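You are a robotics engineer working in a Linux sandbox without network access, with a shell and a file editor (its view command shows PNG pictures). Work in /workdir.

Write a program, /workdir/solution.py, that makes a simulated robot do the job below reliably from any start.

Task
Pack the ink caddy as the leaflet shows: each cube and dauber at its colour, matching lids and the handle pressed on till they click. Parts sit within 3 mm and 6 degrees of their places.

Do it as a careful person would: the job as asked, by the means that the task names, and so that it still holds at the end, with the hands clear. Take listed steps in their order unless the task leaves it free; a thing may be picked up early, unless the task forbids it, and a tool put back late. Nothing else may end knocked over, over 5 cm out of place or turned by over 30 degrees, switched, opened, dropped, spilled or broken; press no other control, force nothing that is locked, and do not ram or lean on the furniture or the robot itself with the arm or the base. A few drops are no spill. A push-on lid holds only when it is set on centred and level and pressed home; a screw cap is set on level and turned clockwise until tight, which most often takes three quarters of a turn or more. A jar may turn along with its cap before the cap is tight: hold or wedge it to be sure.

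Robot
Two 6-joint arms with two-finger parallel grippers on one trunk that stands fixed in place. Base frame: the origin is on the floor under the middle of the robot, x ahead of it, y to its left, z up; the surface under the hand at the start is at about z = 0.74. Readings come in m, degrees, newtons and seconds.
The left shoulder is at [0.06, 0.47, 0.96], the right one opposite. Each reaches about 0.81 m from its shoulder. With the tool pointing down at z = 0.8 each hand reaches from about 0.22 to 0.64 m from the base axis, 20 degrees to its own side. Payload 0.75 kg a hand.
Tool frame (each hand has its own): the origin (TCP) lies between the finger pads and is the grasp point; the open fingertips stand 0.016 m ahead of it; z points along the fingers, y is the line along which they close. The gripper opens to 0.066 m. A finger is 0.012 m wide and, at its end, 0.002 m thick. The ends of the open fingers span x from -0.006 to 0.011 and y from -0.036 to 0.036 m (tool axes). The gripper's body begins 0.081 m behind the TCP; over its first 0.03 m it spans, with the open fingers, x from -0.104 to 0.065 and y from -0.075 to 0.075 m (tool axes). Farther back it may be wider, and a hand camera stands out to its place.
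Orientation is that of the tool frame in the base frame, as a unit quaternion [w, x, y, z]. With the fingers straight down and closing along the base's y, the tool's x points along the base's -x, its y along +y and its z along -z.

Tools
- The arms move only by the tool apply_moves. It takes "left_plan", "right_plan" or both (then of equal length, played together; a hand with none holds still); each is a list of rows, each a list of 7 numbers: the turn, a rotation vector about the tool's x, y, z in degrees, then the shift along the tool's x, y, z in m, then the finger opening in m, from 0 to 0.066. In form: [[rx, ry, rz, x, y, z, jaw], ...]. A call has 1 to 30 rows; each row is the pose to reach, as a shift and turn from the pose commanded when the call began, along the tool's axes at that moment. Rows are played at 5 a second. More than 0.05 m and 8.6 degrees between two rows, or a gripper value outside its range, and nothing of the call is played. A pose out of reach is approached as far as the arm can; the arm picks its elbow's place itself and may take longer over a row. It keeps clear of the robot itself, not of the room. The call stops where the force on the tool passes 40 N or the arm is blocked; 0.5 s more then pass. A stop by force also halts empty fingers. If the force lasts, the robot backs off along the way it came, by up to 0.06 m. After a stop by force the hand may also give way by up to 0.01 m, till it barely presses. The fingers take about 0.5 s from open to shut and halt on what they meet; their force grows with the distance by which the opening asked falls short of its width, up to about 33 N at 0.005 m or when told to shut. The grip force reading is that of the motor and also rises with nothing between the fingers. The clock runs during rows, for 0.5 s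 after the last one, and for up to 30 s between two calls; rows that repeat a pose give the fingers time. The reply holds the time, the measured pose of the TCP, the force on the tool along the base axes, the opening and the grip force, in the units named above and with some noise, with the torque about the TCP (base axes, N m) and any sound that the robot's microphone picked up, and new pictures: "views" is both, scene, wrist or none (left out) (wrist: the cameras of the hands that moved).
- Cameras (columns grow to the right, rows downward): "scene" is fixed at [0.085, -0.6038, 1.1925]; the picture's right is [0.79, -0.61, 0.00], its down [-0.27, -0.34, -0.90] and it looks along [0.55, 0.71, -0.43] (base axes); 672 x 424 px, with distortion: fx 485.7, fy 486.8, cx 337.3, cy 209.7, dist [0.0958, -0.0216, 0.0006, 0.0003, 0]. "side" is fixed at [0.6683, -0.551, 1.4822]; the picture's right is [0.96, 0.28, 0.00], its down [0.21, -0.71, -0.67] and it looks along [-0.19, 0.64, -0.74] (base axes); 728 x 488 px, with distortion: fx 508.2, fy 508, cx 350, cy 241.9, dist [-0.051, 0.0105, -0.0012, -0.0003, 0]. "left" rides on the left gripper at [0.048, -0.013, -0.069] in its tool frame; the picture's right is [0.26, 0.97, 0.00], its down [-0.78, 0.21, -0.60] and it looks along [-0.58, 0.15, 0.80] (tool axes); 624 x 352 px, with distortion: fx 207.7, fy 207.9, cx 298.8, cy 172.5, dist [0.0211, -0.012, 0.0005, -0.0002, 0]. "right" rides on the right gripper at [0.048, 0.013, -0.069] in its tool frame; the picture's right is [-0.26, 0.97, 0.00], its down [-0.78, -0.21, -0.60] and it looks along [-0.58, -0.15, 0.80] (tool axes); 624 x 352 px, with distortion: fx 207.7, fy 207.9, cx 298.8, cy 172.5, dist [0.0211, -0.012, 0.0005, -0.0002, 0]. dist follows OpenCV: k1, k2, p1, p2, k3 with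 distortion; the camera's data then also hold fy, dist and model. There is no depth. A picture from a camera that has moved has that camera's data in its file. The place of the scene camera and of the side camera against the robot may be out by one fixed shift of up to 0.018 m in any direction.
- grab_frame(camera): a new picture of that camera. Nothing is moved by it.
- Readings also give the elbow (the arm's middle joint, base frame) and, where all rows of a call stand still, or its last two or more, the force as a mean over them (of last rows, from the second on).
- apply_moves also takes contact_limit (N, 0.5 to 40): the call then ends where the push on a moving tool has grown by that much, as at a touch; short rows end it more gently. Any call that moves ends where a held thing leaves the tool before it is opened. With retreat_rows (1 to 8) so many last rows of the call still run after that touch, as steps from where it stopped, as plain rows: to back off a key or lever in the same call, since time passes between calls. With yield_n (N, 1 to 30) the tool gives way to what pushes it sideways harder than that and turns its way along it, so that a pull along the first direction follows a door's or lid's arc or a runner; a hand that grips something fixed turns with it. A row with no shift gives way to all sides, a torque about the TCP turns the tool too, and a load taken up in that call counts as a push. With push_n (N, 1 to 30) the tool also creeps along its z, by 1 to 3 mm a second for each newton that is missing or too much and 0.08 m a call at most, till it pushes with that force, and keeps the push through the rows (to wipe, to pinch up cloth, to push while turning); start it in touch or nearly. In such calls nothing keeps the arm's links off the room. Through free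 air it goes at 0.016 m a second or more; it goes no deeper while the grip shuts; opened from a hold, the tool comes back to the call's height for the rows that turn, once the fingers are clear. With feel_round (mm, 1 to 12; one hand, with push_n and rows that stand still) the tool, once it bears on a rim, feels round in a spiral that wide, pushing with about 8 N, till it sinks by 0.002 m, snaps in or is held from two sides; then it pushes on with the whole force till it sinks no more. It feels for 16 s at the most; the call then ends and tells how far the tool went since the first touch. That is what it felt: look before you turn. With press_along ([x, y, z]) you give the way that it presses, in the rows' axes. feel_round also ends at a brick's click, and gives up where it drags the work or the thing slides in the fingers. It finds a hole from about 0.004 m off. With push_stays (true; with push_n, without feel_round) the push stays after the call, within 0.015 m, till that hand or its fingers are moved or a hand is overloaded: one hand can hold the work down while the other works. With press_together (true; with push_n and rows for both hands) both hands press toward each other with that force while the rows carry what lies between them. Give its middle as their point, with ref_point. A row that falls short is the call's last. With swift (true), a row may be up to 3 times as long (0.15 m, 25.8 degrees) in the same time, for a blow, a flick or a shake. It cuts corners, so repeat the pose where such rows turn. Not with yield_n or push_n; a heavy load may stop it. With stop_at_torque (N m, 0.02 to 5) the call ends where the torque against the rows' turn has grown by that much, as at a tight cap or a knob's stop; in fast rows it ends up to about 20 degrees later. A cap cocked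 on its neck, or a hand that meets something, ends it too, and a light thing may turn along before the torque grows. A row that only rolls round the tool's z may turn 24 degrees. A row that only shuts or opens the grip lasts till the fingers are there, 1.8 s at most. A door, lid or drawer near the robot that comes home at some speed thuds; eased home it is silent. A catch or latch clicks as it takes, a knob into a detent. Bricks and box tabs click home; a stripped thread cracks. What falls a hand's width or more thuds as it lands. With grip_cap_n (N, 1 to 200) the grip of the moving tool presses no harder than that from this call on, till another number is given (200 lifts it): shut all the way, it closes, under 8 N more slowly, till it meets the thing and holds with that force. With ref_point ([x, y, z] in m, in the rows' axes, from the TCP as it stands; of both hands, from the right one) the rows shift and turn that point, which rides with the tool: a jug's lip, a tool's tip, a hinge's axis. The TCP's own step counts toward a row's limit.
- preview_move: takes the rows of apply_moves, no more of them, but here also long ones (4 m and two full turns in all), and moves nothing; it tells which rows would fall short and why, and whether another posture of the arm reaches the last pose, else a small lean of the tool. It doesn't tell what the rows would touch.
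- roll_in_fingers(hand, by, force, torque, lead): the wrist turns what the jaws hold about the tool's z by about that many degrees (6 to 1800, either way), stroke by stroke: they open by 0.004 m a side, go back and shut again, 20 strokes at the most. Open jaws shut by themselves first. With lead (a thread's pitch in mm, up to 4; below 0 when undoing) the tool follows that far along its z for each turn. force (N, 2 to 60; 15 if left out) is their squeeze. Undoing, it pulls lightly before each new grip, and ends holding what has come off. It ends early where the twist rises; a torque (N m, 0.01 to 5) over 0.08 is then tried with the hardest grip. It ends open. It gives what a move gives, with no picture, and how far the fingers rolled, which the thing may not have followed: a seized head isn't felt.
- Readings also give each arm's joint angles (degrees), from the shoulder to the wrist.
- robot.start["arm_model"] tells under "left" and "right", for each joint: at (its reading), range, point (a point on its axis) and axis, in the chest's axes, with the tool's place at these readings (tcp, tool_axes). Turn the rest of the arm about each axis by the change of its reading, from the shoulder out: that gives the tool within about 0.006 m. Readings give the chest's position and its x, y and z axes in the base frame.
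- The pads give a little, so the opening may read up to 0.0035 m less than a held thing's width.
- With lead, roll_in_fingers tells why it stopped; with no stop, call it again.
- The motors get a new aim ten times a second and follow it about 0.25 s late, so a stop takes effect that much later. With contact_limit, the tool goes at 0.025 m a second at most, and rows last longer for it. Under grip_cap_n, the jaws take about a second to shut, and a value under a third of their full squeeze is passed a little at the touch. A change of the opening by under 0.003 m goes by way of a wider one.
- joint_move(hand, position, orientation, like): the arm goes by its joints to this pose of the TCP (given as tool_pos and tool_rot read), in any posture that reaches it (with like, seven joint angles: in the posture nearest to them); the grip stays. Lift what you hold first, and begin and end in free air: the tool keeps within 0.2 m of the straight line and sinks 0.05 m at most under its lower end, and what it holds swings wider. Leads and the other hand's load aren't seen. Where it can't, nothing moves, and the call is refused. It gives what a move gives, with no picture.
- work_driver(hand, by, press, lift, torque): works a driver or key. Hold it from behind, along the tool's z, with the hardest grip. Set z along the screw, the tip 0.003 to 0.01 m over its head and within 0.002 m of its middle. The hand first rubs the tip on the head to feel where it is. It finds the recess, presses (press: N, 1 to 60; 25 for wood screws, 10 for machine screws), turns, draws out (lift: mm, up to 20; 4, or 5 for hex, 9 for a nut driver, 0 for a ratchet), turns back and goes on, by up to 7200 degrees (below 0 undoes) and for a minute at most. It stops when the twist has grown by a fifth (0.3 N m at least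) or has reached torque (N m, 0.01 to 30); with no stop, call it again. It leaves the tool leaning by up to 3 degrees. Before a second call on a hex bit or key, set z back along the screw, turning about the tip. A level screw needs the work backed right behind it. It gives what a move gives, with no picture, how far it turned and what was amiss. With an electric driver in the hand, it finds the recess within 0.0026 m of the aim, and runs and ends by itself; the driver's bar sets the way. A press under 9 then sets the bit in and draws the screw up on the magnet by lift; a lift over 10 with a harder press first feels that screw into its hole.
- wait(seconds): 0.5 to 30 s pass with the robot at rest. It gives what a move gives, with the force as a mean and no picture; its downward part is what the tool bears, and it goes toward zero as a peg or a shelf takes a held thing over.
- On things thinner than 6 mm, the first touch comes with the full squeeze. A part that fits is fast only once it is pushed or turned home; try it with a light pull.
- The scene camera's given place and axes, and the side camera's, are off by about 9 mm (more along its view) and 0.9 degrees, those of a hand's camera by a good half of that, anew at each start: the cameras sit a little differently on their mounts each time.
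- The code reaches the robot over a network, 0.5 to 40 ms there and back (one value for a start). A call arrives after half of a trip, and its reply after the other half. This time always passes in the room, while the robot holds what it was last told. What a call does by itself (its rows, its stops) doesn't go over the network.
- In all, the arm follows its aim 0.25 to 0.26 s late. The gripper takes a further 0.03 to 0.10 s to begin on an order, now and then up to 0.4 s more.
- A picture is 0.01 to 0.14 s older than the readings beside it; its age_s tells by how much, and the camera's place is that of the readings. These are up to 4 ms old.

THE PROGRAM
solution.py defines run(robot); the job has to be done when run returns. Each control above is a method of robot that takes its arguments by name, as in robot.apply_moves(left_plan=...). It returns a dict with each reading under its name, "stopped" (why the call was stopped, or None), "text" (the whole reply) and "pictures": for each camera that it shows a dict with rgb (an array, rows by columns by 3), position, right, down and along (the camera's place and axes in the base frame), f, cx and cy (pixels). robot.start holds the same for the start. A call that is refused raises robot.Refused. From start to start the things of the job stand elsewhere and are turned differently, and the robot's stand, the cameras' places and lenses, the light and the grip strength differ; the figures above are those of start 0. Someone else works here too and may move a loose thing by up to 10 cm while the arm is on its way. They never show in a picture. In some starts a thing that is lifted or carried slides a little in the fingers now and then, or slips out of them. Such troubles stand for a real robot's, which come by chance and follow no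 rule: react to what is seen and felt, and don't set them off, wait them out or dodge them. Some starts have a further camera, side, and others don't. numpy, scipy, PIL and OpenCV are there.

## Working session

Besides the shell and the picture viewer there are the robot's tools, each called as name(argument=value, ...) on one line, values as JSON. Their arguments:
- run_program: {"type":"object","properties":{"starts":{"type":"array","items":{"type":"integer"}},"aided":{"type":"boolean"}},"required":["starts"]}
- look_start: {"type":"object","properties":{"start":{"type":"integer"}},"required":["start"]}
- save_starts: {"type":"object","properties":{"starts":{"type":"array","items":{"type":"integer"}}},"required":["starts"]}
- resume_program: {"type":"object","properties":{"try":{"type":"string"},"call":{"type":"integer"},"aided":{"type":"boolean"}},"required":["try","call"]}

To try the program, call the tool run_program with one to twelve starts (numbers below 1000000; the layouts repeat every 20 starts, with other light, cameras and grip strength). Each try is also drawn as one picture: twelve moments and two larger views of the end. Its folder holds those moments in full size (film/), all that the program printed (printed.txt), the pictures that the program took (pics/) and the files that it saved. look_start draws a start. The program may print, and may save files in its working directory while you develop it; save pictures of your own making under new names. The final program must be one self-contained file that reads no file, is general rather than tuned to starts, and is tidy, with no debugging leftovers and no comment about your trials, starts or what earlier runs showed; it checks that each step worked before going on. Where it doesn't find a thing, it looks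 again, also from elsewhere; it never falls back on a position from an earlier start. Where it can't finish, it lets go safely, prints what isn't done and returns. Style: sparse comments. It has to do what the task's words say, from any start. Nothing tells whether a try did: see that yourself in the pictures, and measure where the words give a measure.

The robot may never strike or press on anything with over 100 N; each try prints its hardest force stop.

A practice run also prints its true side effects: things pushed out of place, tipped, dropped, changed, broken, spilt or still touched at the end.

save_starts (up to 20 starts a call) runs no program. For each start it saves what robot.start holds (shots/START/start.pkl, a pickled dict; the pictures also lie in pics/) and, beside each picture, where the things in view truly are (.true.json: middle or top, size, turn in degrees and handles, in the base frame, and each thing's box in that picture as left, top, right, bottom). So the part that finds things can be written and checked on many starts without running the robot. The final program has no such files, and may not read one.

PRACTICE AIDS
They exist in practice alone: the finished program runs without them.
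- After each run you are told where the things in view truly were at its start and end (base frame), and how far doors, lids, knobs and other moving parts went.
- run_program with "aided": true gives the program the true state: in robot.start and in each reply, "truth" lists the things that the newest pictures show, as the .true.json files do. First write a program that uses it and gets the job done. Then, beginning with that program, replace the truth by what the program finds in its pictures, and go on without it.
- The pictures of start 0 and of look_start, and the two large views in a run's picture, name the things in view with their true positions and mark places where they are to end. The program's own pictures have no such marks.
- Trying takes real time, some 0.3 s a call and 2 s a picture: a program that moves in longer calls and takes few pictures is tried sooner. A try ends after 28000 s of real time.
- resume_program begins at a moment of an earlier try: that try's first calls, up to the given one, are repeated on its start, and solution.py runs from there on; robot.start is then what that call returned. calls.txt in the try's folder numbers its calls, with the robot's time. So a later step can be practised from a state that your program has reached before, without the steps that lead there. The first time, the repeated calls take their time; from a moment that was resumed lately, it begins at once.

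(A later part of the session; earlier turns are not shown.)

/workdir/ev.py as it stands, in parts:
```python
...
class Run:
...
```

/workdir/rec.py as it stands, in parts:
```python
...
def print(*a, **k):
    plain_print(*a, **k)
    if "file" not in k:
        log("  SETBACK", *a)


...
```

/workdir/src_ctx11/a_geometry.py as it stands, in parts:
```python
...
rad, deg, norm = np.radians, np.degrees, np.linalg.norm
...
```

run_program(starts=[39,53,41,56,59,40,42,43,44,45,46,48], aided=true)

```text
start 39: the program ran to its end; ended at 1104 s after 542 calls; force stops 0; side effects: none; picture: runs/028_start39/film.png
truly, at the start (base frame, m): weighted ink caddy middle [0.502, 0.064, 0.756], turned -95.0 degrees; red ink cube middle [0.459, 0.333, 0.759], turned -155.0 degrees; red dauber middle [0.573, 0.385, 0.773], turned 56.0 degrees; orange ink cube middle [0.524, 0.382, 0.759], turned 70.0 degrees; orange dauber middle [0.581, 0.177, 0.756], turned 35.0 degrees; yellow ink cube middle [0.358, 0.234, 0.75], turned 157.0 degrees; yellow dauber middle [0.598, 0.35, 0.773], turned -90.0 degrees; green ink cube middle [0.534, 0.258, 0.759], turned -90.0 degrees; green dauber middle [0.654, 0.238, 0.748], turned -86.0 degrees; blue ink cube middle [0.534, 0.33, 0.759], turned -90.0 degrees; blue dauber middle [0.767, 0.334, 0.764], turned 75.0 degrees; purple ink cube middle [0.463, 0.457, 0.759], turned -1.0 degrees; purple dauber middle [0.598, 0.31, 0.773], turned -90.0 degrees; red lid middle [0.521, -0.34, 0.754], turned -18.0 degrees; orange lid middle [0.468, -0.33, 0.754], turned 7.0 degrees; yellow lid middle [0.525, -0.172, 0.754], turned 171.0 degrees
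truly, at the end (base frame, m): weighted ink caddy middle [0.333, 0.031, 0.756], turned -90.0 degrees; red ink cube middle [0.385, 0.086, 0.764], turned 179.0 degrees; red dauber middle [0.348, 0.087, 0.784], turned 26.0 degrees; orange ink cube middle [0.385, 0.03, 0.764], turned 90.0 degrees; orange dauber middle [0.348, 0.03, 0.784], turned 26.0 degrees; yellow ink cube middle [0.384, -0.026, 0.764], turned 180.0 degrees; yellow dauber middle [0.348, -0.025, 0.784], turned -105.0 degrees; green ink cube middle [0.282, 0.086, 0.764], turned -90.0 degrees; green dauber middle [0.318, 0.087, 0.784], turned 48.0 degrees; blue ink cube middle [0.283, 0.031, 0.764], turned -91.0 degrees; blue dauber middle [0.318, 0.031, 0.784], turned 89.0 degrees; purple ink cube middle [0.282, -0.026, 0.764], turned 0.0 degrees; purple dauber middle [0.318, -0.025, 0.784], turned -76.0 degrees; red lid middle [0.385, 0.086, 0.774], turned -1.0 degrees; orange lid middle [0.385, 0.03, 0.774], turned 0.0 degrees; yellow lid middle [0.384, -0.026, 0.774], turned -180.0 degrees
green cube, things are not as they were last seen
orange dauber, things are not as they were last seen
The caddy is packed.

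start 53: the program ran to its end; ended at 1102 s after 563 calls; force stops 0; side effects: none; picture: runs/028_start53/film.png
truly, at the start (base frame, m): weighted ink caddy middle [0.494, 0.052, 0.756], turned -93.0 degrees; red ink cube middle [0.451, 0.292, 0.759], turned 178.0 degrees; red dauber middle [0.701, 0.383, 0.764], turned 68.0 degrees; orange ink cube middle [0.534, 0.402, 0.759], turned -90.0 degrees; orange dauber middle [0.659, 0.118, 0.764], turned -139.0 degrees; yellow ink cube middle [0.41, 0.198, 0.75], turned -100.0 degrees; yellow dauber middle [0.722, 0.341, 0.764], turned 115.0 degrees; green ink cube middle [0.548, 0.19, 0.756], turned -167.0 degrees; green dauber middle [0.662, 0.272, 0.748], turned 88.0 degrees; blue ink cube middle [0.534, 0.33, 0.759], turned -90.0 degrees; blue dauber middle [0.659, 0.476, 0.764], turned -70.0 degrees; purple ink cube middle [0.426, 0.381, 0.756], turned -166.0 degrees; purple dauber middle [0.598, 0.31, 0.773], turned -90.0 degrees; red lid middle [0.523, -0.364, 0.751], turned -150.0 degrees; orange lid middle [0.328, -0.302, 0.745], turned -53.0 degrees; yellow lid middle [0.544, -0.105, 0.754], turned -30.0 degrees
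truly, at the end (base frame, m): weighted ink caddy middle [0.322, 0.043, 0.756], turned -90.0 degrees; red ink cube middle [0.374, 0.098, 0.764], turned 180.0 degrees; red dauber middle [0.337, 0.1, 0.784], turned 52.0 degrees; orange ink cube middle [0.372, 0.042, 0.764], turned -90.0 degrees; orange dauber middle [0.337, 0.043, 0.784], turned -115.0 degrees; yellow ink cube middle [0.372, -0.013, 0.764], turned -91.0 degrees; yellow dauber middle [0.336, -0.013, 0.784], turned 115.0 degrees; green ink cube middle [0.271, 0.1, 0.764], turned -91.0 degrees; green dauber middle [0.306, 0.1, 0.784], turned -70.0 degrees; blue ink cube middle [0.271, 0.045, 0.764], turned -90.0 degrees; blue dauber middle [0.306, 0.044, 0.784], turned -71.0 degrees; purple ink cube middle [0.269, -0.013, 0.764], turned 180.0 degrees; purple dauber middle [0.307, -0.012, 0.784], turned -76.0 degrees; red lid middle [0.374, 0.098, 0.774], turned -1.0 degrees; orange lid middle [0.372, 0.042, 0.774], turned 0.0 degrees; yellow lid middle [0.372, -0.013, 0.774], turned -1.0 degrees
green lid, the right arm was held up
The caddy is packed.

start 41: the program ran to its end; ended at 1164 s after 574 calls; force stops 0; side effects: none; picture: runs/028_start41/film.png
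truly, at the start (base frame, m): weighted ink caddy middle [0.544, 0.035, 0.756], turned 175.0 degrees; red ink cube middle [0.468, 0.312, 0.759], turned -90.0 degrees; red dauber middle [0.607, 0.466, 0.748], turned 1.0 degrees; orange ink cube middle [0.531, 0.416, 0.759], turned 114.0 degrees; orange dauber middle [0.596, 0.252, 0.773], turned -90.0 degrees; yellow ink cube middle [0.504, 0.176, 0.757], turned -166.0 degrees; yellow dauber middle [0.596, 0.332, 0.773], turned -90.0 degrees; green ink cube middle [0.532, 0.24, 0.759], turned -90.0 degrees; green dauber middle [0.651, 0.28, 0.764], turned 127.0 degrees; blue ink cube middle [0.529, 0.3, 0.759], turned -103.0 degrees; blue dauber middle [0.691, 0.37, 0.764], turned 116.0 degrees; purple ink cube middle [0.423, 0.42, 0.756], turned 17.0 degrees; purple dauber middle [0.73, 0.312, 0.764], turned -131.0 degrees; red lid middle [0.557, -0.31, 0.754], turned -94.0 degrees; orange lid middle [0.28, -0.251, 0.745], turned 109.0 degrees; yellow lid middle [0.571, -0.137, 0.754], turned -23.0 degrees
truly, at the end (base frame, m): weighted ink caddy middle [0.328, 0.02, 0.756], turned -168.0 degrees; red ink cube middle [0.393, -0.019, 0.764], turned -168.0 degrees; red dauber middle [0.386, 0.016, 0.784], turned -87.0 degrees; orange ink cube middle [0.338, -0.031, 0.764], turned 12.0 degrees; orange dauber middle [0.33, 0.005, 0.784], turned -138.0 degrees; yellow ink cube middle [0.283, -0.042, 0.764], turned -168.0 degrees; yellow dauber middle [0.276, -0.006, 0.784], turned -154.0 degrees; green ink cube middle [0.373, 0.082, 0.764], turned -168.0 degrees; green dauber middle [0.379, 0.047, 0.784], turned 63.0 degrees; blue ink cube middle [0.317, 0.069, 0.764], turned -168.0 degrees; blue dauber middle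 [0.324, 0.035, 0.784], turned 55.0 degrees; purple ink cube middle [0.262, 0.058, 0.764], turned -78.0 degrees; purple dauber middle [0.27, 0.023, 0.784], turned 151.0 degrees; red lid middle [0.393, -0.019, 0.774], turned 12.0 degrees; orange lid middle [0.338, -0.031, 0.774], turned -168.0 degrees; yellow lid middle [0.283, -0.042, 0.773], turned 101.0 degrees
red dauber, the fingers don't get round it
orange dauber, things are not as they were last seen
The caddy is packed.

start 56: the program ran to its end; ended at 963 s after 469 calls; force stops 0; side effects: none; picture: runs/028_start56/film.png
truly, at the start (base frame, m): weighted ink caddy middle [0.512, 0.048, 0.756], turned -92.0 degrees; red ink cube middle [0.409, 0.306, 0.75], turned 60.0 degrees; red dauber middle [0.553, 0.449, 0.773], turned -57.0 degrees; orange ink cube middle [0.537, 0.383, 0.759], turned -17.0 degrees; orange dauber middle [0.652, 0.228, 0.764], turned -57.0 degrees; yellow ink cube middle [0.445, 0.236, 0.759], turned -56.0 degrees; yellow dauber middle [0.656, 0.331, 0.764], turned 173.0 degrees; green ink cube middle [0.536, 0.239, 0.759], turned 129.0 degrees; green dauber middle [0.598, 0.23, 0.773], turned -90.0 degrees; blue ink cube middle [0.534, 0.33, 0.759], turned -90.0 degrees; blue dauber middle [0.652, 0.436, 0.764], turned -156.0 degrees; purple ink cube middle [0.345, 0.26, 0.75], turned 136.0 degrees; purple dauber middle [0.654, 0.291, 0.764], turned -98.0 degrees; red lid middle [0.548, -0.334, 0.754], turned -134.0 degrees; orange lid middle [0.473, -0.349, 0.754], turned -83.0 degrees; yellow lid middle [0.516, -0.162, 0.754], turned -133.0 degrees
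truly, at the end (base frame, m): weighted ink caddy middle [0.323, -0.003, 0.756], turned -87.0 degrees; red ink cube middle [0.372, 0.056, 0.764], turned 93.0 degrees; red dauber middle [0.335, 0.053, 0.784], turned -116.0 degrees; orange ink cube middle [0.375, 0.0, 0.764], turned -87.0 degrees; orange dauber middle [0.338, -0.002, 0.784], turned -99.0 degrees; yellow ink cube middle [0.377, -0.057, 0.764], turned 3.0 degrees; yellow dauber middle [0.341, -0.058, 0.784], turned 160.0 degrees; green ink cube middle [0.27, 0.05, 0.764], turned -177.0 degrees; green dauber middle [0.305, 0.053, 0.784], turned -72.0 degrees; blue ink cube middle [0.273, -0.005, 0.764], turned -87.0 degrees; blue dauber middle [0.308, -0.003, 0.784], turned -153.0 degrees; purple ink cube middle [0.276, -0.062, 0.764], turned -177.0 degrees; purple dauber middle [0.311, -0.059, 0.784], turned -97.0 degrees; red lid middle [0.372, 0.056, 0.774], turned -87.0 degrees; orange lid middle [0.375, 0.0, 0.774], turned -87.0 degrees; yellow lid middle [0.377, -0.057, 0.774], turned -178.0 degrees
The caddy is packed.

start 59: the program ran to its end; ended at 1130 s after 558 calls; force stops 0; side effects: none; picture: runs/028_start59/film.png
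truly, at the start (base frame, m): weighted ink caddy middle [0.502, 0.064, 0.756], turned -95.0 degrees; red ink cube middle [0.459, 0.333, 0.759], turned -155.0 degrees; red dauber middle [0.573, 0.385, 0.773], turned 56.0 degrees; orange ink cube middle [0.524, 0.382, 0.759], turned 70.0 degrees; orange dauber middle [0.581, 0.177, 0.756], turned 35.0 degrees; yellow ink cube middle [0.358, 0.234, 0.75], turned 157.0 degrees; yellow dauber middle [0.598, 0.35, 0.773], turned -90.0 degrees; green ink cube middle [0.534, 0.258, 0.759], turned -90.0 degrees; green dauber middle [0.654, 0.238, 0.748], turned -86.0 degrees; blue ink cube middle [0.534, 0.33, 0.759], turned -90.0 degrees; blue dauber middle [0.767, 0.334, 0.764], turned 75.0 degrees; purple ink cube middle [0.463, 0.457, 0.759], turned -1.0 degrees; purple dauber middle [0.598, 0.31, 0.773], turned -90.0 degrees; red lid middle [0.521, -0.34, 0.754], turned -18.0 degrees; orange lid middle [0.468, -0.33, 0.754], turned 7.0 degrees; yellow lid middle [0.525, -0.172, 0.754], turned 171.0 degrees
truly, at the end (base frame, m): weighted ink caddy middle [0.334, 0.03, 0.756], turned -91.0 degrees; red ink cube middle [0.387, 0.085, 0.764], turned 179.0 degrees; red dauber middle [0.35, 0.086, 0.784], turned 25.0 degrees; orange ink cube middle [0.386, 0.03, 0.764], turned 89.0 degrees; orange dauber middle [0.349, 0.029, 0.784], turned -55.0 degrees; yellow ink cube middle [0.384, -0.027, 0.764], turned 179.0 degrees; yellow dauber middle [0.348, -0.026, 0.784], turned -107.0 degrees; green ink cube middle [0.284, 0.086, 0.764], turned -92.0 degrees; green dauber middle [0.32, 0.086, 0.784], turned 67.0 degrees; blue ink cube middle [0.284, 0.031, 0.764], turned -91.0 degrees; blue dauber middle [0.319, 0.03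, 0.784], turned 87.0 degrees; purple ink cube middle [0.283, -0.025, 0.764], turned -1.0 degrees; purple dauber middle [0.319, -0.026, 0.784], turned -77.0 degrees; red lid middle [0.387, 0.085, 0.774], turned 0.0 degrees; orange lid middle [0.386, 0.03, 0.774], turned -1.0 degrees; yellow lid middle [0.384, -0.027, 0.774], turned 179.0 degrees
orange dauber, things are not as they were last seen
The caddy is packed.

start 40: the program ran to its end; ended at 1110 s after 543 calls; force stops 0; side effects: none; picture: runs/028_start40/film.png
truly, at the start (base frame, m): weighted ink caddy middle [0.518, 0.055, 0.756], turned -90.0 degrees; red ink cube middle [0.41, 0.31, 0.755], turned 129.0 degrees; red dauber middle [0.763, 0.341, 0.764], turned -71.0 degrees; orange ink cube middle [0.523, 0.382, 0.759], turned -88.0 degrees; orange dauber middle [0.59, 0.271, 0.773], turned -88.0 degrees; yellow ink cube middle [0.454, 0.207, 0.759], turned -1.0 degrees; yellow dauber middle [0.588, 0.351, 0.773], turned -88.0 degrees; green ink cube middle [0.493, 0.267, 0.759], turned -20.0 degrees; green dauber middle [0.643, 0.206, 0.753], turned 134.0 degrees; blue ink cube middle [0.524, 0.33, 0.759], turned -88.0 degrees; blue dauber middle [0.604, 0.504, 0.764], turned 123.0 degrees; purple ink cube middle [0.408, 0.457, 0.756], turned 43.0 degrees; purple dauber middle [0.639, 0.35, 0.748], turned -84.0 degrees; red lid middle [0.515, -0.271, 0.754], turned 75.0 degrees; orange lid middle [0.428, -0.295, 0.752], turned -80.0 degrees; yellow lid middle [0.578, -0.083, 0.752], turned -153.0 degrees
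truly, at the end (base frame, m): weighted ink caddy middle [0.324, 0.026, 0.756], turned -87.0 degrees; red ink cube middle [0.372, 0.085, 0.764], turned -177.0 degrees; red dauber middle [0.336, 0.083, 0.784], turned 5.0 degrees; orange ink cube middle [0.376, 0.03, 0.764], turned 3.0 degrees; orange dauber middle [0.338, 0.027, 0.784], turned -132.0 degrees; yellow ink cube middle [0.378, -0.027, 0.764], turned 3.0 degrees; yellow dauber middle [0.342, -0.029, 0.784], turned -132.0 degrees; green ink cube middle [0.271, 0.08, 0.764], turned 3.0 degrees; green dauber middle [0.306, 0.081, 0.784], turned -94.0 degrees; blue ink cube middle [0.274, 0.023, 0.764], turned -87.0 degrees; blue dauber middle [0.309, 0.026, 0.784], turned 126.0 degrees; purple ink cube middle [0.276, -0.033, 0.764], turned 93.0 degrees; purple dauber middle [0.312, -0.031, 0.784], turned 104.0 degrees; red lid middle [0.372, 0.085, 0.774], turned 92.0 degrees; orange lid middle [0.376, 0.03, 0.774], turned 93.0 degrees; yellow lid middle [0.378, -0.027, 0.774], turned -178.0 degrees
The caddy is packed.

start 42: the program ran to its end; ended at 1124 s after 558 calls; force stops 0; side effects: none; picture: runs/028_start42/film.png
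truly, at the start (base frame, m): weighted ink caddy middle [0.519, 0.04, 0.756], turned -86.0 degrees; red ink cube middle [0.442, 0.333, 0.759], turned 67.0 degrees; red dauber middle [0.657, 0.41, 0.764], turned 117.0 degrees; orange ink cube middle [0.499, 0.436, 0.759], turned 75.0 degrees; orange dauber middle [0.583, 0.176, 0.748], turned 180.0 degrees; yellow ink cube middle [0.426, 0.256, 0.756], turned -179.0 degrees; yellow dauber middle [0.572, 0.358, 0.773], turned 10.0 degrees; green ink cube middle [0.534, 0.258, 0.759], turned -90.0 degrees; green dauber middle [0.62, 0.207, 0.773], turned 100.0 degrees; blue ink cube middle [0.526, 0.359, 0.759], turned -74.0 degrees; blue dauber middle [0.598, 0.43, 0.773], turned -90.0 degrees; purple ink cube middle [0.416, 0.44, 0.754], turned -81.0 degrees; purple dauber middle [0.598, 0.31, 0.773], turned -90.0 degrees; red lid middle [0.546, -0.305, 0.754], turned -88.0 degrees; orange lid middle [0.45, -0.355, 0.753], turned 147.0 degrees; yellow lid middle [0.559, -0.127, 0.754], turned 40.0 degrees
truly, at the end (base frame, m): weighted ink caddy middle [0.325, 0.005, 0.756], turned -84.0 degrees; red ink cube middle [0.37, 0.066, 0.764], turned 96.0 degrees; red dauber middle [0.334, 0.063, 0.784], turned 63.0 degrees; orange ink cube middle [0.376, 0.01, 0.764], turned 96.0 degrees; orange dauber middle [0.34, 0.007, 0.784], turned -76.0 degrees; yellow ink cube middle [0.383, -0.044, 0.764], turned 6.0 degrees; yellow dauber middle [0.346, -0.048, 0.784], turned -28.0 degrees; green ink cube middle [0.269, 0.056, 0.764], turned -84.0 degrees; green dauber middle [0.304, 0.06, 0.784], turned 122.0 degrees; blue ink cube middle [0.275, -0.001, 0.764], turned -84.0 degrees; blue dauber middle [0.31, 0.004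, 0.784], turned -76.0 degrees; purple ink cube middle [0.281, -0.055, 0.764], turned -84.0 degrees; purple dauber middle [0.316, -0.052, 0.784], turned -83.0 degrees; red lid middle [0.37, 0.066, 0.774], turned -84.0 degrees; orange lid middle [0.376, 0.01, 0.774], turned -83.0 degrees; yellow lid middle [0.383, -0.044, 0.774], turned 6.0 degrees
purple cube, things are not as they were last seen
purple dauber, things are not as they were last seen
purple dauber, things are not as they were last seen
The caddy is packed.

start 43: the program ran to its end; ended at 1173 s after 592 calls; force stops 0; side effects: none; picture: runs/028_start43/film.png
truly, at the start (base frame, m): weighted ink caddy middle [0.498, 0.048, 0.756], turned 171.0 degrees; red ink cube middle [0.412, 0.304, 0.75], turned 0.0 degrees; red dauber middle [0.598, 0.39, 0.773], turned -90.0 degrees; orange ink cube middle [0.553, 0.411, 0.759], turned -19.0 degrees; orange dauber middle [0.645, 0.211, 0.764], turned -17.0 degrees; yellow ink cube middle [0.41, 0.235, 0.75], turned -36.0 degrees; yellow dauber middle [0.659, 0.292, 0.764], turned 58.0 degrees; green ink cube middle [0.517, 0.222, 0.759], turned -104.0 degrees; green dauber middle [0.647, 0.254, 0.764], turned -5.0 degrees; blue ink cube middle [0.497, 0.347, 0.759], turned -46.0 degrees; blue dauber middle [0.653, 0.444, 0.748], turned -93.0 degrees; purple ink cube middle [0.411, 0.389, 0.75], turned -159.0 degrees; purple dauber middle [0.569, 0.324, 0.773], turned 124.0 degrees; red lid middle [0.534, -0.292, 0.754], turned -90.0 degrees; orange lid middle [0.49, -0.354, 0.753], turned -35.0 degrees; yellow lid middle [0.549, -0.128, 0.754], turned 139.0 degrees
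truly, at the end (base frame, m): weighted ink caddy middle [0.33, 0.019, 0.756], turned 175.0 degrees; red ink cube middle [0.38, -0.037, 0.764], turned -95.0 degrees; red dauber middle [0.384, 0.0, 0.784], turned -142.0 degrees; orange ink cube middle [0.326, -0.031, 0.764], turned -95.0 degrees; orange dauber middle [0.328, 0.005, 0.784], turned -85.0 degrees; yellow ink cube middle [0.269, -0.027, 0.764], turned -95.0 degrees; yellow dauber middle [0.272, 0.01, 0.784], turned -8.0 degrees; green ink cube middle [0.39, 0.065, 0.764], turned 175.0 degrees; green dauber middle [0.387, 0.029, 0.784], turned -86.0 degrees; blue ink cube middle [0.334, 0.071, 0.764], turned -95.0 degrees; blue dauber middle [0.331, 0.035, 0.784], turned 76.0 degrees; purple ink cube middle [0.279, 0.074, 0.764], turned 85.0 degrees; purple dauber middle [0.275, 0.04, 0.784], turned 44.0 degrees; red lid middle [0.38, -0.037, 0.774], turned -5.0 degrees; orange lid middle [0.326, -0.031, 0.774], turned -5.0 degrees; yellow lid middle [0.269, -0.027, 0.774], turned -95.0 degrees
handle, it doesn't go in
The caddy is packed.

start 44: the program ran to its end; ended at 1022 s after 510 calls; force stops 0; side effects: none; picture: runs/028_start44/film.png
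truly, at the start (base frame, m): weighted ink caddy middle [0.539, 0.049, 0.756], turned 164.0 degrees; red ink cube middle [0.463, 0.306, 0.759], turned -101.0 degrees; red dauber middle [0.598, 0.39, 0.773], turned -90.0 degrees; orange ink cube middle [0.515, 0.457, 0.759], turned -65.0 degrees; orange dauber middle [0.598, 0.27, 0.773], turned -90.0 degrees; yellow ink cube middle [0.406, 0.201, 0.75], turned 38.0 degrees; yellow dauber middle [0.651, 0.379, 0.764], turned -168.0 degrees; green ink cube middle [0.521, 0.276, 0.759], turned -155.0 degrees; green dauber middle [0.646, 0.228, 0.764], turned -46.0 degrees; blue ink cube middle [0.534, 0.33, 0.759], turned -90.0 degrees; blue dauber middle [0.571, 0.486, 0.748], turned -1.0 degrees; purple ink cube middle [0.416, 0.411, 0.755], turned 39.0 degrees; purple dauber middle [0.651, 0.282, 0.764], turned 164.0 degrees; red lid middle [0.548, -0.349, 0.754], turned -94.0 degrees; orange lid middle [0.406, -0.323, 0.745], turned -96.0 degrees; yellow lid middle [0.572, -0.202, 0.754], turned -154.0 degrees
truly, at the end (base frame, m): weighted ink caddy middle [0.334, 0.011, 0.756], turned 172.0 degrees; red ink cube middle [0.382, -0.048, 0.764], turned 172.0 degrees; red dauber middle [0.388, -0.011, 0.784], turned -143.0 degrees; orange ink cube middle [0.328, -0.039, 0.764], turned 172.0 degrees; orange dauber middle [0.332, -0.004, 0.784], turned -159.0 degrees; yellow ink cube middle [0.272, -0.032, 0.764], turned -8.0 degrees; yellow dauber middle [0.277, 0.004, 0.784], turned 124.0 degrees; green ink cube middle [0.396, 0.053, 0.764], turned 172.0 degrees; green dauber middle [0.391, 0.019, 0.784], turned -130.0 degrees; blue ink cube middle [0.341, 0.061, 0.764], turned 172.0 degrees; blue dauber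 middle [0.336, 0.026, 0.784], turned -126.0 degrees; purple ink cube middle [0.285, 0.069, 0.764], turned -98.0 degrees; purple dauber middle [0.281, 0.034, 0.784], turned 82.0 degrees; red lid middle [0.382, -0.048, 0.774], turned -8.0 degrees; orange lid middle [0.328, -0.039, 0.774], turned -8.0 degrees; yellow lid middle [0.272, -0.032, 0.774], turned -98.0 degrees
blue dauber, it is not as it seemed
The caddy is packed.

start 45: the program ran to its end; ended at 987 s after 500 calls; force stops 0; side effects: none; picture: runs/028_start45/film.png
truly, at the start (base frame, m): weighted ink caddy middle [0.507, 0.002, 0.756], turned -89.0 degrees; red ink cube middle [0.473, 0.256, 0.759], turned -20.0 degrees; red dauber middle [0.598, 0.34, 0.773], turned -90.0 degrees; orange ink cube middle [0.544, 0.341, 0.759], turned -47.0 degrees; orange dauber middle [0.621, 0.136, 0.764], turned -150.0 degrees; yellow ink cube middle [0.362, 0.175, 0.75], turned 138.0 degrees; yellow dauber middle [0.598, 0.3, 0.773], turned -90.0 degrees; green ink cube middle [0.509, 0.154, 0.759], turned 70.0 degrees; green dauber middle [0.575, 0.153, 0.773], turned 57.0 degrees; blue ink cube middle [0.534, 0.28, 0.759], turned -90.0 degrees; blue dauber middle [0.564, 0.406, 0.773], turned -28.0 degrees; purple ink cube middle [0.419, 0.357, 0.755], turned -167.0 degrees; purple dauber middle [0.65, 0.227, 0.748], turned -91.0 degrees; red lid middle [0.536, -0.338, 0.754], turned -96.0 degrees; orange lid middle [0.385, -0.327, 0.745], turned 26.0 degrees; yellow lid middle [0.55, -0.148, 0.754], turned 88.0 degrees
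truly, at the end (base frame, m): weighted ink caddy middle [0.332, 0.011, 0.756], turned -89.0 degrees; red ink cube middle [0.382, 0.068, 0.764], turned 1.0 degrees; red dauber middle [0.345, 0.068, 0.784], turned -89.0 degrees; orange ink cube middle [0.383, 0.012, 0.764], turned 1.0 degrees; orange dauber middle [0.347, 0.012, 0.784], turned -177.0 degrees; yellow ink cube middle [0.384, -0.043, 0.764], turned -179.0 degrees; yellow dauber middle [0.349, -0.044, 0.784], turned -134.0 degrees; green ink cube middle [0.279, 0.066, 0.764], turned 91.0 degrees; green dauber middle [0.316, 0.067, 0.784], turned 89.0 degrees; blue ink cube middle [0.282, 0.01, 0.764], turned -88.0 degrees; blue dauber middle [0.317, 0.011, 0.784], turned -11.0 degrees; purple ink cube middle [0.284, -0.047, 0.764], turned -178.0 degrees; purple dauber middle [0.318, -0.046, 0.784], turned 174.0 degrees; red lid middle [0.382, 0.068, 0.774], turned -89.0 degrees; orange lid middle [0.383, 0.012, 0.774], turned 1.0 degrees; yellow lid middle [0.384, -0.043, 0.774], turned 91.0 degrees
red dauber, things are not as they were last seen
The caddy is packed.

start 46: the program ran to its end; ended at 950 s after 474 calls; force stops 0; side effects: none; picture: runs/028_start46/film.png
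truly, at the start (base frame, m): weighted ink caddy middle [0.51, -0.006, 0.756], turned 16.0 degrees; red ink cube middle [0.47, 0.28, 0.759], turned -90.0 degrees; red dauber middle [0.654, 0.356, 0.764], turned -16.0 degrees; orange ink cube middle [0.561, 0.385, 0.759], turned -106.0 degrees; orange dauber middle [0.598, 0.22, 0.773], turned -90.0 degrees; yellow ink cube middle [0.436, 0.228, 0.759], turned 141.0 degrees; yellow dauber middle [0.598, 0.3, 0.773], turned -90.0 degrees; green ink cube middle [0.534, 0.208, 0.759], turned -90.0 degrees; green dauber middle [0.65, 0.163, 0.764], turned -1.0 degrees; blue ink cube middle [0.534, 0.28, 0.759], turned -90.0 degrees; blue dauber middle [0.659, 0.495, 0.764], turned -32.0 degrees; purple ink cube middle [0.451, 0.419, 0.756], turned -48.0 degrees; purple dauber middle [0.656, 0.306, 0.764], turned 123.0 degrees; red lid middle [0.552, -0.388, 0.754], turned -140.0 degrees; orange lid middle [0.47, -0.366, 0.754], turned 87.0 degrees; yellow lid middle [0.551, -0.206, 0.754], turned -92.0 degrees
truly, at the end (base frame, m): weighted ink caddy middle [0.326, 0.002, 0.756], turned 15.0 degrees; red ink cube middle [0.258, 0.037, 0.764], turned -165.0 degrees; red dauber middle [0.267, 0.002, 0.784], turned -76.0 degrees; orange ink cube middle [0.312, 0.05, 0.764], turned -165.0 degrees; orange dauber middle [0.321, 0.016, 0.784], turned -137.0 degrees; yellow ink cube middle [0.366, 0.065, 0.764], turned 105.0 degrees; yellow dauber middle [0.376, 0.031, 0.784], turned -150.0 degrees; green ink cube middle [0.284, -0.062, 0.764], turned -165.0 degrees; green dauber middle [0.275, -0.027, 0.784], turned -47.0 degrees; blue ink cube middle [0.339, -0.047, 0.764], turned -165.0 degrees; blue dauber middle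 [0.329, -0.012, 0.784], turned -107.0 degrees; purple ink cube middle [0.393, -0.033, 0.764], turned -166.0 degrees; purple dauber middle [0.384, 0.002, 0.784], turned 60.0 degrees; red lid middle [0.258, 0.037, 0.774], turned -76.0 degrees; orange lid middle [0.312, 0.05, 0.774], turned -165.0 degrees; yellow lid middle [0.366, 0.065, 0.774], turned 15.0 degrees
orange cube, it is not as it seemed
The caddy is packed.

start 48: the program ran to its end; ended at 1135 s after 544 calls; force stops 0; side effects: none; picture: runs/028_start48/film.png
truly, at the start (base frame, m): weighted ink caddy middle [0.486, 0.037, 0.756], turned 5.0 degrees; red ink cube middle [0.417, 0.304, 0.756], turned 76.0 degrees; red dauber middle [0.716, 0.387, 0.764], turned 136.0 degrees; orange ink cube middle [0.523, 0.392, 0.759], turned -89.0 degrees; orange dauber middle [0.59, 0.261, 0.773], turned -89.0 degrees; yellow ink cube middle [0.415, 0.227, 0.755], turned -4.0 degrees; yellow dauber middle [0.654, 0.353, 0.764], turned -54.0 degrees; green ink cube middle [0.483, 0.177, 0.756], turned -144.0 degrees; green dauber middle [0.644, 0.21, 0.748], turned -89.0 degrees; blue ink cube middle [0.536, 0.294, 0.759], turned 62.0 degrees; blue dauber middle [0.703, 0.315, 0.764], turned -3.0 degrees; purple ink cube middle [0.439, 0.363, 0.759], turned 113.0 degrees; purple dauber middle [0.589, 0.301, 0.773], turned -89.0 degrees; red lid middle [0.586, -0.311, 0.754], turned 8.0 degrees; orange lid middle [0.508, -0.327, 0.754], turned 47.0 degrees; yellow lid middle [0.519, -0.13, 0.754], turned 3.0 degrees
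truly, at the end (base frame, m): weighted ink caddy middle [0.323, 0.008, 0.756], turned 5.0 degrees; red ink cube middle [0.263, 0.055, 0.764], turned 5.0 degrees; red dauber middle [0.266, 0.019, 0.784], turned 49.0 degrees; orange ink cube middle [0.319, 0.059, 0.764], turned -176.0 degrees; orange dauber middle [0.321, 0.024, 0.784], turned -113.0 degrees; yellow ink cube middle [0.374, 0.064, 0.764], turned -85.0 degrees; yellow dauber middle [0.377, 0.028, 0.784], turned -123.0 degrees; green ink cube middle [0.271, -0.046, 0.764], turned -175.0 degrees; green dauber middle [0.268, -0.01, 0.784], turned 19.0 degrees; blue ink cube middle [0.328, -0.042, 0.764], turned 5.0 degrees; blue dauber middle [0.324, -0.006, 0.784], turned -73.0 degrees; purple ink cube middle [0.383, -0.038, 0.764], turned 4.0 degrees; purple dauber middle [0.38, -0.002, 0.784], turned -158.0 degrees; red lid middle [0.263, 0.055, 0.774], turned 94.0 degrees; orange lid middle [0.319, 0.059, 0.774], turned 94.0 degrees; yellow lid middle [0.374, 0.064, 0.774], turned 95.0 degrees
handle, the fingers don't get round it
handle, no way to take it
handle, no way to take it
The caddy is packed.
```

```bash
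cd /workdir; ls runs/028_start43 runs/028_start43/film | head -40; grep -n "advance handle 1" -A75 runs/028_start43/log.txt | cut -c1-170
```

```text
runs/028_start43:
calls.txt
events.pkl
film
film.png
log.txt
pics
printed.txt
solution.py

runs/028_start43/film:
00_0s.png
01_47s.png
02_89s.png
03_138s.png
04_204s.png
05_291s.png
06_361s.png
07_513s.png
08_713s.png
09_883s.png
10_1038s.png
11_1173s.png
290: 484  933.2   127 advance handle 1 caddy [333.6  16.3]
291- 484  933.2   127   move handle right pitch 15.0 open 29 from [ 596.2 -227.6  794.5] tilt 0 lean 15 PACK lean 15
292- 486  938.8   128     update  [-2.2 -1.4 -0.8][-0.1  0.1 -0.1]  []
293- 488  941.8   129     close 0.67 [ 1.5  0.2 -1. ][-0.1  0.1  0.1] 
294- 490  945.3   129     work miss [-0.1  0.8  0.4] [3.3, 0.9, 3.3]
295- 491  946.4   129     gripped 0.0149
296- 498  963.5   130     fit follow_caddy 0.88 100 [-2.8  1.  -0.7][-0.   0.3 -0. ]
297- 498  963.5   134     held 0.62 [-0.9 -0.1 -0.8][-0.4  0.7 -0.7]
298- 499  968.7   134     settled [ 0.2 -0.   0.8]
299- 500  970.4   134     work [-1.4 -0.6  9.9][-0.   0.1  0. ] [0.2, 2.0, 9.9]
300- 501  972.8   134     work [-4.6  2.2  4.4][ 0.2 -0.1  0.5] [-0.3, 5.2, 22.7]
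301- 502  973.9   134    HEARD snap STOP None
302- 503  975.5   134    HEARD pop STOP None
303- 506  977.9   134     fit follow_caddy 0.86 88 [-3.7 -0.4 -0.4][ 0.   0.3 -0.2]
304- 506  977.9   137     held 0.62 [ 0.1 -0.   0.1][-0.4  0.3 -0.2]
305- 507  982.6   137     settled [-0.1 -0.3 -0.3]
306- 508  984.1   137     work [-3.8 -1.3  6.8][-0.5 -0.   0.1] [-0.8, 0.5, 4.4]
307- 509  986.5   137     work [-5.1  0.7  4. ][-0.3 -0.1  0.4] [-2.9, -0.8, 18.9]
308- 514  991.7   142     held 0.62 [ 0.6 -0.2 -0.4][ 0.9 -3.9 -0.2]
309- 517  997.1   142     fit follow_caddy 0.73 43 [ 2.5 -0.9  0.8][-0.1  0.1  0.1]
310- 517  997.1   146     held 0.59 [-0.6 -0.2 -0.5][ 0.1  0.9 -0.6]
311- 518 1003.0   146     settled [-0.2  0.  -0.4]
312- 519 1004.5   146     work [ 1.1 -1.1 10.9][-0.3 -0.2  0.3] [1.0, 1.4, 13.2]
313- 524 1009.6   150     held 0.64 [ 0.5 -0.1 -0.1][-0.7  0.7 -0.3]
314- 525 1014.8   150     settled [ 0.3 -0.4 -0.3]
315- 526 1016.4   150     work [ 0.2 -0.8 10.9][-0.2 -0.   0. ] [0.7, 3.5, 12.0]
316- 531 1021.4   154     held 0.65 [ 0.7 -0.1 -0.5][-0.4  0.2 -0.1]
317- 532 1025.7   154     settled [ 0.4 -0.1 -0.2]
318- 533 1027.2   154     work [ 0.8  0.6 10.7][-0.  -0.3  0.4] [1.7, 1.9, 10.4]
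319- 538 1032.2   158     held 0.63 [ 0.  -0.1 -0. ][ 0.   0.9 -0.3]
320- 539 1037.9   158     settled [-0.4 -0.2 -0.5]
321- 540 1039.6   158     work [-1.1 -1.1 10.4][-0.3 -0.2  0.1] [-2.4, 0.1, 11.2]
322- 542 1042.5   158   SETBACK handle, it doesn't go in
323- 549 1065.0   163     held 0.73 [1.1 0.7 2. ][ 0.6 -3.2  1.6]
324- 551 1070.3   163     work miss [ 0.3 -1.1 -0.3] [-0.1, -0.1, 6.4]
325- 554 1074.3   163 advance handle 2 caddy [330.7  16.3]
326- 554 1074.3   163   move handle right pitch 7.5 open 29 from [ 340.  -300.   785.5] tilt 0 lean 7 PACK lean 7
327- 556 1076.2   163     update  [ 0.8 -1.5  0.3][ 0.  -0.  -1.2]  []
328- 558 1077.9   165     close 0.78 [ 0.4  0.2 -0.5][-0.1  0.   0.1] 
329- 560 1081.9   165     work miss [-1.1  0.4 -0.6] [-0.4, -1.1, 2.0]
330- 561 1083.0   165     gripped 0.0151
331- 567 1098.5   168     held 0.61 [-0.7 -0.2 -0.1][ 0.3  0.5 -0.8]
332- 568 1103.0   168     settled [-0.1  0.3  0.5]
333- 569 1104.7   168     work [-2.9 -1.1  8. ][-0.3  0.3 -0. ] [-1.7, -1.0, 4.8]
334- 570 1107.3   168     work [-4.9  0.7  4.3][-0.   0.   0.2] [-2.2, 2.1, 22.2]
335- 571 1108.4   168     work [-4.7  0.5  4.2][ 0.1 -0.1  0.3] [1.3, 7.0, 25.0]
336- 572 1109.6   168     work [-4.9  0.1  4. ][ 0.1 -0.1  0.3] [0.8, 5.6, 25.0]
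337- 573 1110.7   168    HEARD snap STOP None
338- 573 1110.7   168     work [ 0.4 -0.3 -2.7][ 0.1 -0.3  0.2] [0.6, 1.6, 17.9]
339- 576 1114.7   168     packed handle 
340- 576 1114.7   168 inspect
341- 581 1134.9   169     not seated yellow lid None
342- 581 1134.9   169     seatfit green dauber 0.00 [0. 0. 0.][-0.  0. -0.]
343- 581 1134.9   169     not seated green dauber None
344- 581 1134.9   169     seatfit blue dauber 0.00 [0. 0. 0.][-0.  0. -0.]
345- 581 1134.9   169     not seated blue dauber None
346- 581 1134.9   169     seatfit purple dauber 0.00 [0. 0. 0.][-0.  0. -0.]
347- 581 1134.9   169     not seated purple dauber None
348- 583 1139.2   170     not seated yellow lid None
349- 583 1139.2   170     seatfit green dauber 0.00 [0. 0. 0.][0. 0. 0.]
350- 583 1139.2   170     not seated green dauber None
351- 583 1139.2   170     seatfit blue dauber 0.00 [0. 0. 0.][0. 0. 0.]
352- 583 1139.2   170     not seated blue dauber None
353- 583 1139.2   170     seatfit purple dauber 0.00 [0. 0. 0.][0. 0. 0.]
354- 583 1139.2   170     not seated purple dauber None
355- 586 1151.3   170     not seated yellow lid False
356- 586 1151.3   170     seatfit purple dauber 0.37 [1.  0.2 0.1][-0.2  1.1 -0. ]
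357- 588 1155.2   170     not seated yellow lid None
358- 591 1167.2   171     seatfit yellow lid 0.91 [-0.5 -0.6  0.9][ 0.5 -0.  -0.4]
359- 591 1167.2   171   doubts []
360- 592 1173.0   171   SETBACK The caddy is packed.
361- 592 1173.0   171 end
```

```bash
cd /workdir && grep -n "advance handle 1" -A45 runs/028_start48/log.txt | cut -c1-170; grep -n "held up" -B22 -A14 runs/028_start53/log.txt | cut -c1-170; grep -n "get round" -B8 -A10 runs/028_start41/log.txt | cut -c1-170
```

```text
292: 473  941.7   130 advance handle 1 caddy [328.9  13. ]
293- 473  941.7   131   move handle right pitch 45.0 open 29 from [ 631.4 -207.2  794.5] tilt 0 lean 45 to [520.   0. 740.] tilt 0 lean 45
294- 475  949.5   133     update  [ 1.7 -3.3  0.3][-0.1 -0.2  0.6]  []
295- 477  952.5   134     close 0.59 [ 0.1 -1.8  0.1][-0.2 -0.3  0.1] 
296- 479  955.7   134     work miss [ 0.2 -0.2  9.8] [-2.9, -0.8, -1.3]
297- 479  955.7   134   SETBACK handle, the fingers don't get round it
298- 481  958.8   134 advance handle 2 caddy [328.9  13. ]
299- 481  958.8   138   SETBACK handle, no way to take it
300- 483  965.9   138 advance handle 3 caddy [328.9  13. ]
301- 487  979.8   142   found handle [ 631.8 -208.   794. ] 
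302- 487  979.8   146   SETBACK handle, no way to take it
303- 489  987.9   146 advance handle 4 caddy [328.9  13. ]
304- 493  997.4   151   found handle [ 631.8 -207.8  793.5] 
305- 493  997.4   153   move handle right pitch 52.5 open 29 from [ 631.8 -207.8  793.5] tilt 0 lean 52 to [ 340. -300.  740.] tilt 0 lean 53
306- 496 1008.4   154     update  [ 3.2 -2.5  1. ][-0.2 -0.3  0.2]  []
307- 498 1011.3   155     close 0.56 [-2.1 -0.2  0.9][ 0.  -0.  -0.1] 
308- 500 1014.3   155     work miss [-1.  -1.  -3.8] [-9.8, -1.1, 1.5]
309- 501 1015.4   155     gripped 0.015
310- 505 1024.5   157     held 0.79 [-1.  -0.2 -0.7][0.6 0.5 0. ]
311- 507 1029.4   157     work miss [1.1 1.  2.2] [2.2, 0.0, 11.7]
312- 510 1033.4   157 advance handle 5 caddy [328.9  13. ]
313- 510 1033.4   157   move handle right pitch 7.5 open 29 from [ 340.  -300.   785.5] tilt 0 lean 7 PACK lean 7
314- 513 1045.4   157     update  [-1.5  0.4  0.5][0.2 0.  0.2]  []
315- 515 1047.2   158     close 0.85 [ 0.8 -0.2 -0.6][-0.2 -0.1 -0.1] 
316- 517 1050.0   158     work miss [-0.2 -0.7  0.7] [1.1, 1.1, 3.0]
317- 518 1051.2   158     gripped 0.0147
318- 523 1065.2   158     fit follow_caddy 0.85 74 [ 0.9 -3.   1.2][-0.1 -0.2 -0. ]
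319- 523 1065.2   158     fit follow_caddy 0.88 52 [-2.   2.3  0.7][ 0.  -0.1  0.2]
320- 523 1065.2   161     held 0.65 [ 0.1 -0.1 -1. ][-0.1 -0.1 -0.1]
321- 524 1069.8   161     settled [ 0.3 -0.1  0.3]
322- 525 1071.5   161     work [-0.7 -1.3  8.2][-0.1 -0.  -0.1] [-1.1, -4.9, 5.6]
323- 526 1073.9   161    HEARD snap STOP None
324- 526 1073.9   161     work [-0.2  0.1 -1.5][ 0.2 -0.  -0.1] [2.4, 2.9, 12.1]
325- 529 1078.0   161     packed handle 
326- 529 1078.0   161 inspect
327- 533 1097.2   162     not seated green lid None
328- 533 1097.2   162     seatfit red dauber 0.00 [0. 0. 0.][ 0.  0. -0.]
329- 533 1097.2   162     not seated red dauber None
330- 533 1097.2   162     seatfit orange dauber 0.00 [0. 0. 0.][ 0.  0. -0.]
331- 533 1097.2   162     not seated orange dauber None
332- 533 1097.2   162     seatfit yellow dauber 0.00 [0. 0. 0.][ 0.  0. -0.]
333- 533 1097.2   162     not seated yellow dauber None
334- 533 1097.2   162     seatfit handle 0.77 [-0.6  1.3 -1.9][ 0.9 -0.1 -0.2]
335- 535 1101.4   162     not seated green lid None
336- 535 1101.4   162     seatfit red dauber 0.00 [0. 0. 0.][ 0. -0.  0.]
337- 535 1101.4   162     not seated red dauber None
147- 253  508.4    90     update  [-0.8 -1.4  0.7][-0.  -0.1 -0.8] err [ 1.2 -2.2  2.9] tilt 0/0 []
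148- 255  511.2    90     close 0.91 [-0.2 -0.1  0.2][ 0.  -0.1  0.3] err [ 0.9 -2.2  3.1] tilt 0/0
149- 257  513.7    90     work miss [-0.7  0.4  1.2] [1.4, 1.2, 1.3]
150- 258  514.8    90     gripped 0.0321
151- 261  520.9    90     fit follow_caddy 0.92 35 [0.8 0.4 0. ][-0.2  0.1 -0.1]
152- 261  520.9    90     held 0.96 [-0.2 -0.1  0.5][ 0.  -0.2 -0.3]
153- 265  525.1    90     settled [-0.4 -0.5  0.7]
154- 266  527.1    90     work [0.7 0.3 0.7][ 0.2 -0.3 -0. ] [-4.8, -8.0, 7.3]
155- 267  528.4    90    HEARD snap STOP None
156- 267  528.4    90     work [ 0.6  0.2 -0.4][-0.  -0.4 -0. ] [-0.4, -0.5, 12.7]
157- 270  532.3    90     packed yellow lid err [ 2.2 -2.3 -0.3] tilt 0/0
158- 270  532.3    90 advance green lid 1 caddy [325.   42.5]
159- 270  532.3    90   move green lid right pitch 22.5 open 46 from [ 420.2 -143.2  751.7] tilt 16 lean 7 PACK lean 23
160- 273  541.8    91     update  [0.6 0.9 1. ][0.4 2.4 0.6]  []
161- 275  543.6    91     close 0.85 [-0.3  0.1 -0.2][ 0.2  0.3 -0.1] 
162- 277  546.4    91     work miss [-0.9  0.2 -0.5] [0.5, 0.6, 2.4]
163- 278  547.5    91     gripped 0.0324
164- 282  560.1    91     held 0.92 [-0.   0.  -0.1][-0.2 -0.2  0.3]
165- 284  562.6    91     settled [ 0.4 -0.2  0.1]
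166- 285  563.9    91     work [-1.2 -1.5  2. ][-0.5  0.2 -0.1] [0.9, 4.3, 2.8]
167- 286  564.6    91     work [-1.2 -1.4  1.8][-0.4  0.1 -0. ] [0.9, 3.9, 1.9]
168- 287  565.3    91     work [-1.3 -1.4  1.7][-0.4  0.1 -0. ] [1.5, 3.8, 2.5]
169: 290  569.3    91   SETBACK green lid, the right arm was held up
170- 294  579.9    94     held 0.97 [1.7 0.  4.6][-0.   0.6 -0.2]
171- 296  583.5    94     work miss [1.3 1.4 2.8] [-3.9, -4.4, 5.7]
172- 299  587.5    94 advance green lid 2 caddy [324.8  42.8]
173- 299  587.5    94   move green lid left pitch 22.5 open 46 from [500.    0.  745.3] tilt 0 lean 23 PACK lean 23
174- 302  599.9    94     update  [-1.2  3.1  0.5][ 0.  -0.   0.2]  []
175- 304  601.5    94     close 0.90 [-0.1  0.1  0.3][-0.   0.1  0.1] 
176- 306  604.2    94     work miss [ 0.5 -1.   2.9] [-2.0, 2.1, 2.4]
177- 307  605.4    94     work miss [-0.8  0.2 -0.2] [-2.5, 2.1, 1.3]
178- 308  606.5    94     gripped 0.0322
179- 311  613.1    95     held 0.89 [ 0. -0.  0.][-0.   0.1  0.2]
180- 314  616.3    95     settled [-0.3 -0.5 -0.6]
181- 315  618.3    95     work [ 0.3 -0.8  1. ][-0.1 -0.2 -0.2] [-0.2, -1.5, 9.6]
182- 316  619.6    95    HEARD snap STOP None
183- 316  619.6    95     work [-0.  -0.3  0. ][-0.  -0.  -0.3] [0.2, -0.5, 15.1]
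201- 369  736.6   105 inspect
202- 371  741.1   106   doubts []
203- 371  741.1   106 advance red dauber 1 caddy [331.5  18.2]
204- 371  741.1   109   move red dauber left pitch 60.0 open 29 from [611.  464.2 749.7] tilt 90 lean -30 to [340. 300. 740.] tilt 0 lean 60
205- 374  757.0   110     update  [ 1.6  2.  -2.1][ 0.5 -0.1  0. ] err [ 2.2 -4.   0.2] tilt 90/90 []
206- 376  759.2   110     close 0.70 [-0.8 -0.5  1.5][ 0.3  0.  -0. ] err [ 2.9 -2.5  1. ] tilt 90/90
207- 378  762.1   110     work miss [1.5 0.8 3.5] [-7.3, -1.4, 5.0]
208- 379  763.2   110     work miss [2.3 1.7 4.9] [8.3, 4.6, 12.2]
209: 379  763.2   110   SETBACK red dauber, the fingers don't get round it
210- 381  766.3   110 advance red dauber 2 caddy [331.5  18.2]
211- 381  766.3   115   move red dauber left pitch 60.0 open 29 from [609.9 463.5 749. ] tilt 90 lean -30 to [340. 300. 740.] tilt 0 lean 60
212- 383  772.5   115     update  [-6.9 -0.8 -1.1][-1.5  8.7  0. ] err [ 3.  -3.9  4.3] tilt 99/90 []
213- 385  774.8   116     close 0.58 [ 0.2  0.  -0.1][ 0.5 -3.1 -0. ] err [ 3.2 -3.9  5.4] tilt 96/90
214- 387  777.7   116     work miss [-0.7 -0.1  0.3] [3.3, 3.1, 4.6]
215- 388  778.8   116     gripped 0.0146
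216- 392  790.8   116     held 0.86 [ 0.7  0.2 -1.4][ 0.3 -2.3 -0.4]
217- 394  794.5   116     work miss [-0.9  1.4  2.1] [-8.5, 4.8, 16.7]
218- 397  798.5   116 advance red dauber 3 caddy [331.5  18.2]
219- 397  798.5   118   move red dauber left pitch 7.5 open 29 from [340. 300. 764.] tilt 0 lean 7 PACK lean 7
```

```bash
cd /workdir && sed -n '284,292p' runs/028_start53/calls.txt | cut -c1-400; echo; sed -n '474,482p' runs/028_start48/calls.txt | cut -c1-400; python - <<'E'
from ev import *
for f,lo,hi in (('028_start53',276,296),('028_start48',473,502)):
    r=Run(f)
    for e in r.events:
        if lo<=e['call']<=hi:
            a=e['state']['arms']['right']; print(f,e['call'],e['kind'],deg(a['q']),deg(a['command']),deg(a['bias']))
E
```

```text
284 562.6 s apply_moves
285 563.9 s apply_moves
286 564.6 s apply_moves
287 565.3 s apply_moves
288 566.6 s apply_moves
289 568.6 s apply_moves
290 569.3 s joint_move
291 570.4 s apply_moves
292 572.3 s apply_moves

474 949.5 s apply_moves
475 949.5 s grab_frame
476 952.5 s apply_moves
477 952.5 s grab_frame
478 954.1 s apply_moves
479 955.7 s apply_moves
480 956.8 s apply_moves
481 958.8 s apply_moves
482 963.9 s apply_moves
028_start53 282 look [ 79.31  61.36  41.59 -26.71  73.2   83.92] [ 79.34  61.    41.4  -26.91  73.01  83.86] [-0.08  0.07 -0.05  0.06 -0.03 -0.08]
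028_start53 294 look [ 46.77  59.    52.03   2.89  47.23 -19.  ] [ 46.65  58.41  51.9    3.51  47.   -19.53] [-0.   -0.03 -0.16  0.23  0.02 -0.2 ]
028_start48 473 look [ 62.83  27.61  85.84  -2.86  68.82 -19.72] [ 62.96  25.11  86.16  -3.03  68.67 -19.38] [-0.06  0.12  0.19  0.07  0.03  0.02]
028_start48 473 advance [ 62.83  27.61  85.84  -2.86  68.82 -19.72] [ 62.96  25.11  86.16  -3.03  68.67 -19.38] [-0.06  0.12  0.19  0.07  0.03  0.02]
028_start48 475 look [  9.05  62.47  28.28  41.65  89.69 -86.9 ] [  8.82  61.94  28.04  42.22  89.77 -87.19] [-0.08  0.    0.43  0.26 -0.06 -0.07]
028_start48 477 look [ 11.42  67.74  25.73  42.11  86.43 -87.52] [ 11.53  67.34  24.96  42.64  86.34 -87.58] [-0.05  0.04  0.21  0.31  0.04  0.02]
028_start48 481 advance [ 11.33  64.81  25.59  42.43  87.37 -86.07] [ 11.24  61.58  25.21  42.53  87.41 -86.03] [-0.09 -0.29  0.87  0.32 -0.34 -0.22]
028_start48 483 advance [ 11.32  62.41  22.82  42.01  90.4  -82.67] [ 11.21  59.47  22.15  42.23  90.87 -82.42] [-0.1   0.13  0.45  0.37  0.03 -0.02]
028_start48 485 look [27.82 40.31 52.87 -7.58 81.06 31.4 ] [27.85 37.4  53.03 -7.83 80.9  31.38] [-0.11  0.12  0.26  0.1   0.03 -0.11]
028_start48 487 look [ 20.31  41.83  59.7    5.21  69.18 -31.77] [ 20.05  41.05  60.06   5.51  68.59 -32.19] [-0.11 -0.2   0.31  0.12 -0.22 -0.21]
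028_start48 489 advance [ 20.13  40.29  55.3    4.9   74.5  -31.37] [ 19.99  37.4   54.88   4.88  74.48 -31.02] [-0.04 -0.    0.37  0.14 -0.22  0.04]
028_start48 491 look [ 16.84  36.73  62.65  10.54  67.91 -40.79] [ 16.66  33.99  62.69  10.71  67.58 -41.1 ] [-0.05  0.12  0.16  0.05 -0.16 -0.08]
028_start48 493 look [ 30.48  42.89  57.14 -12.54  70.66  39.42] [ 30.54  42.37  56.67 -12.5   70.69  39.41] [-0.07 -0.04  0.27  0.15 -0.17 -0.13]
028_start48 496 look [  6.93  63.11  31.52  48.93  89.11 -91.59] [  6.65  62.97  30.95  49.65  89.03 -91.57] [-0.12  0.18 -0.24  0.38  0.    0.05]
028_start48 498 look [  9.81  67.11  30.29  49.72  84.97 -92.19] [  9.83  67.34  28.6   50.48  85.   -92.4 ] [-0.12  0.48 -0.61  0.5   0.14 -0.02]
```

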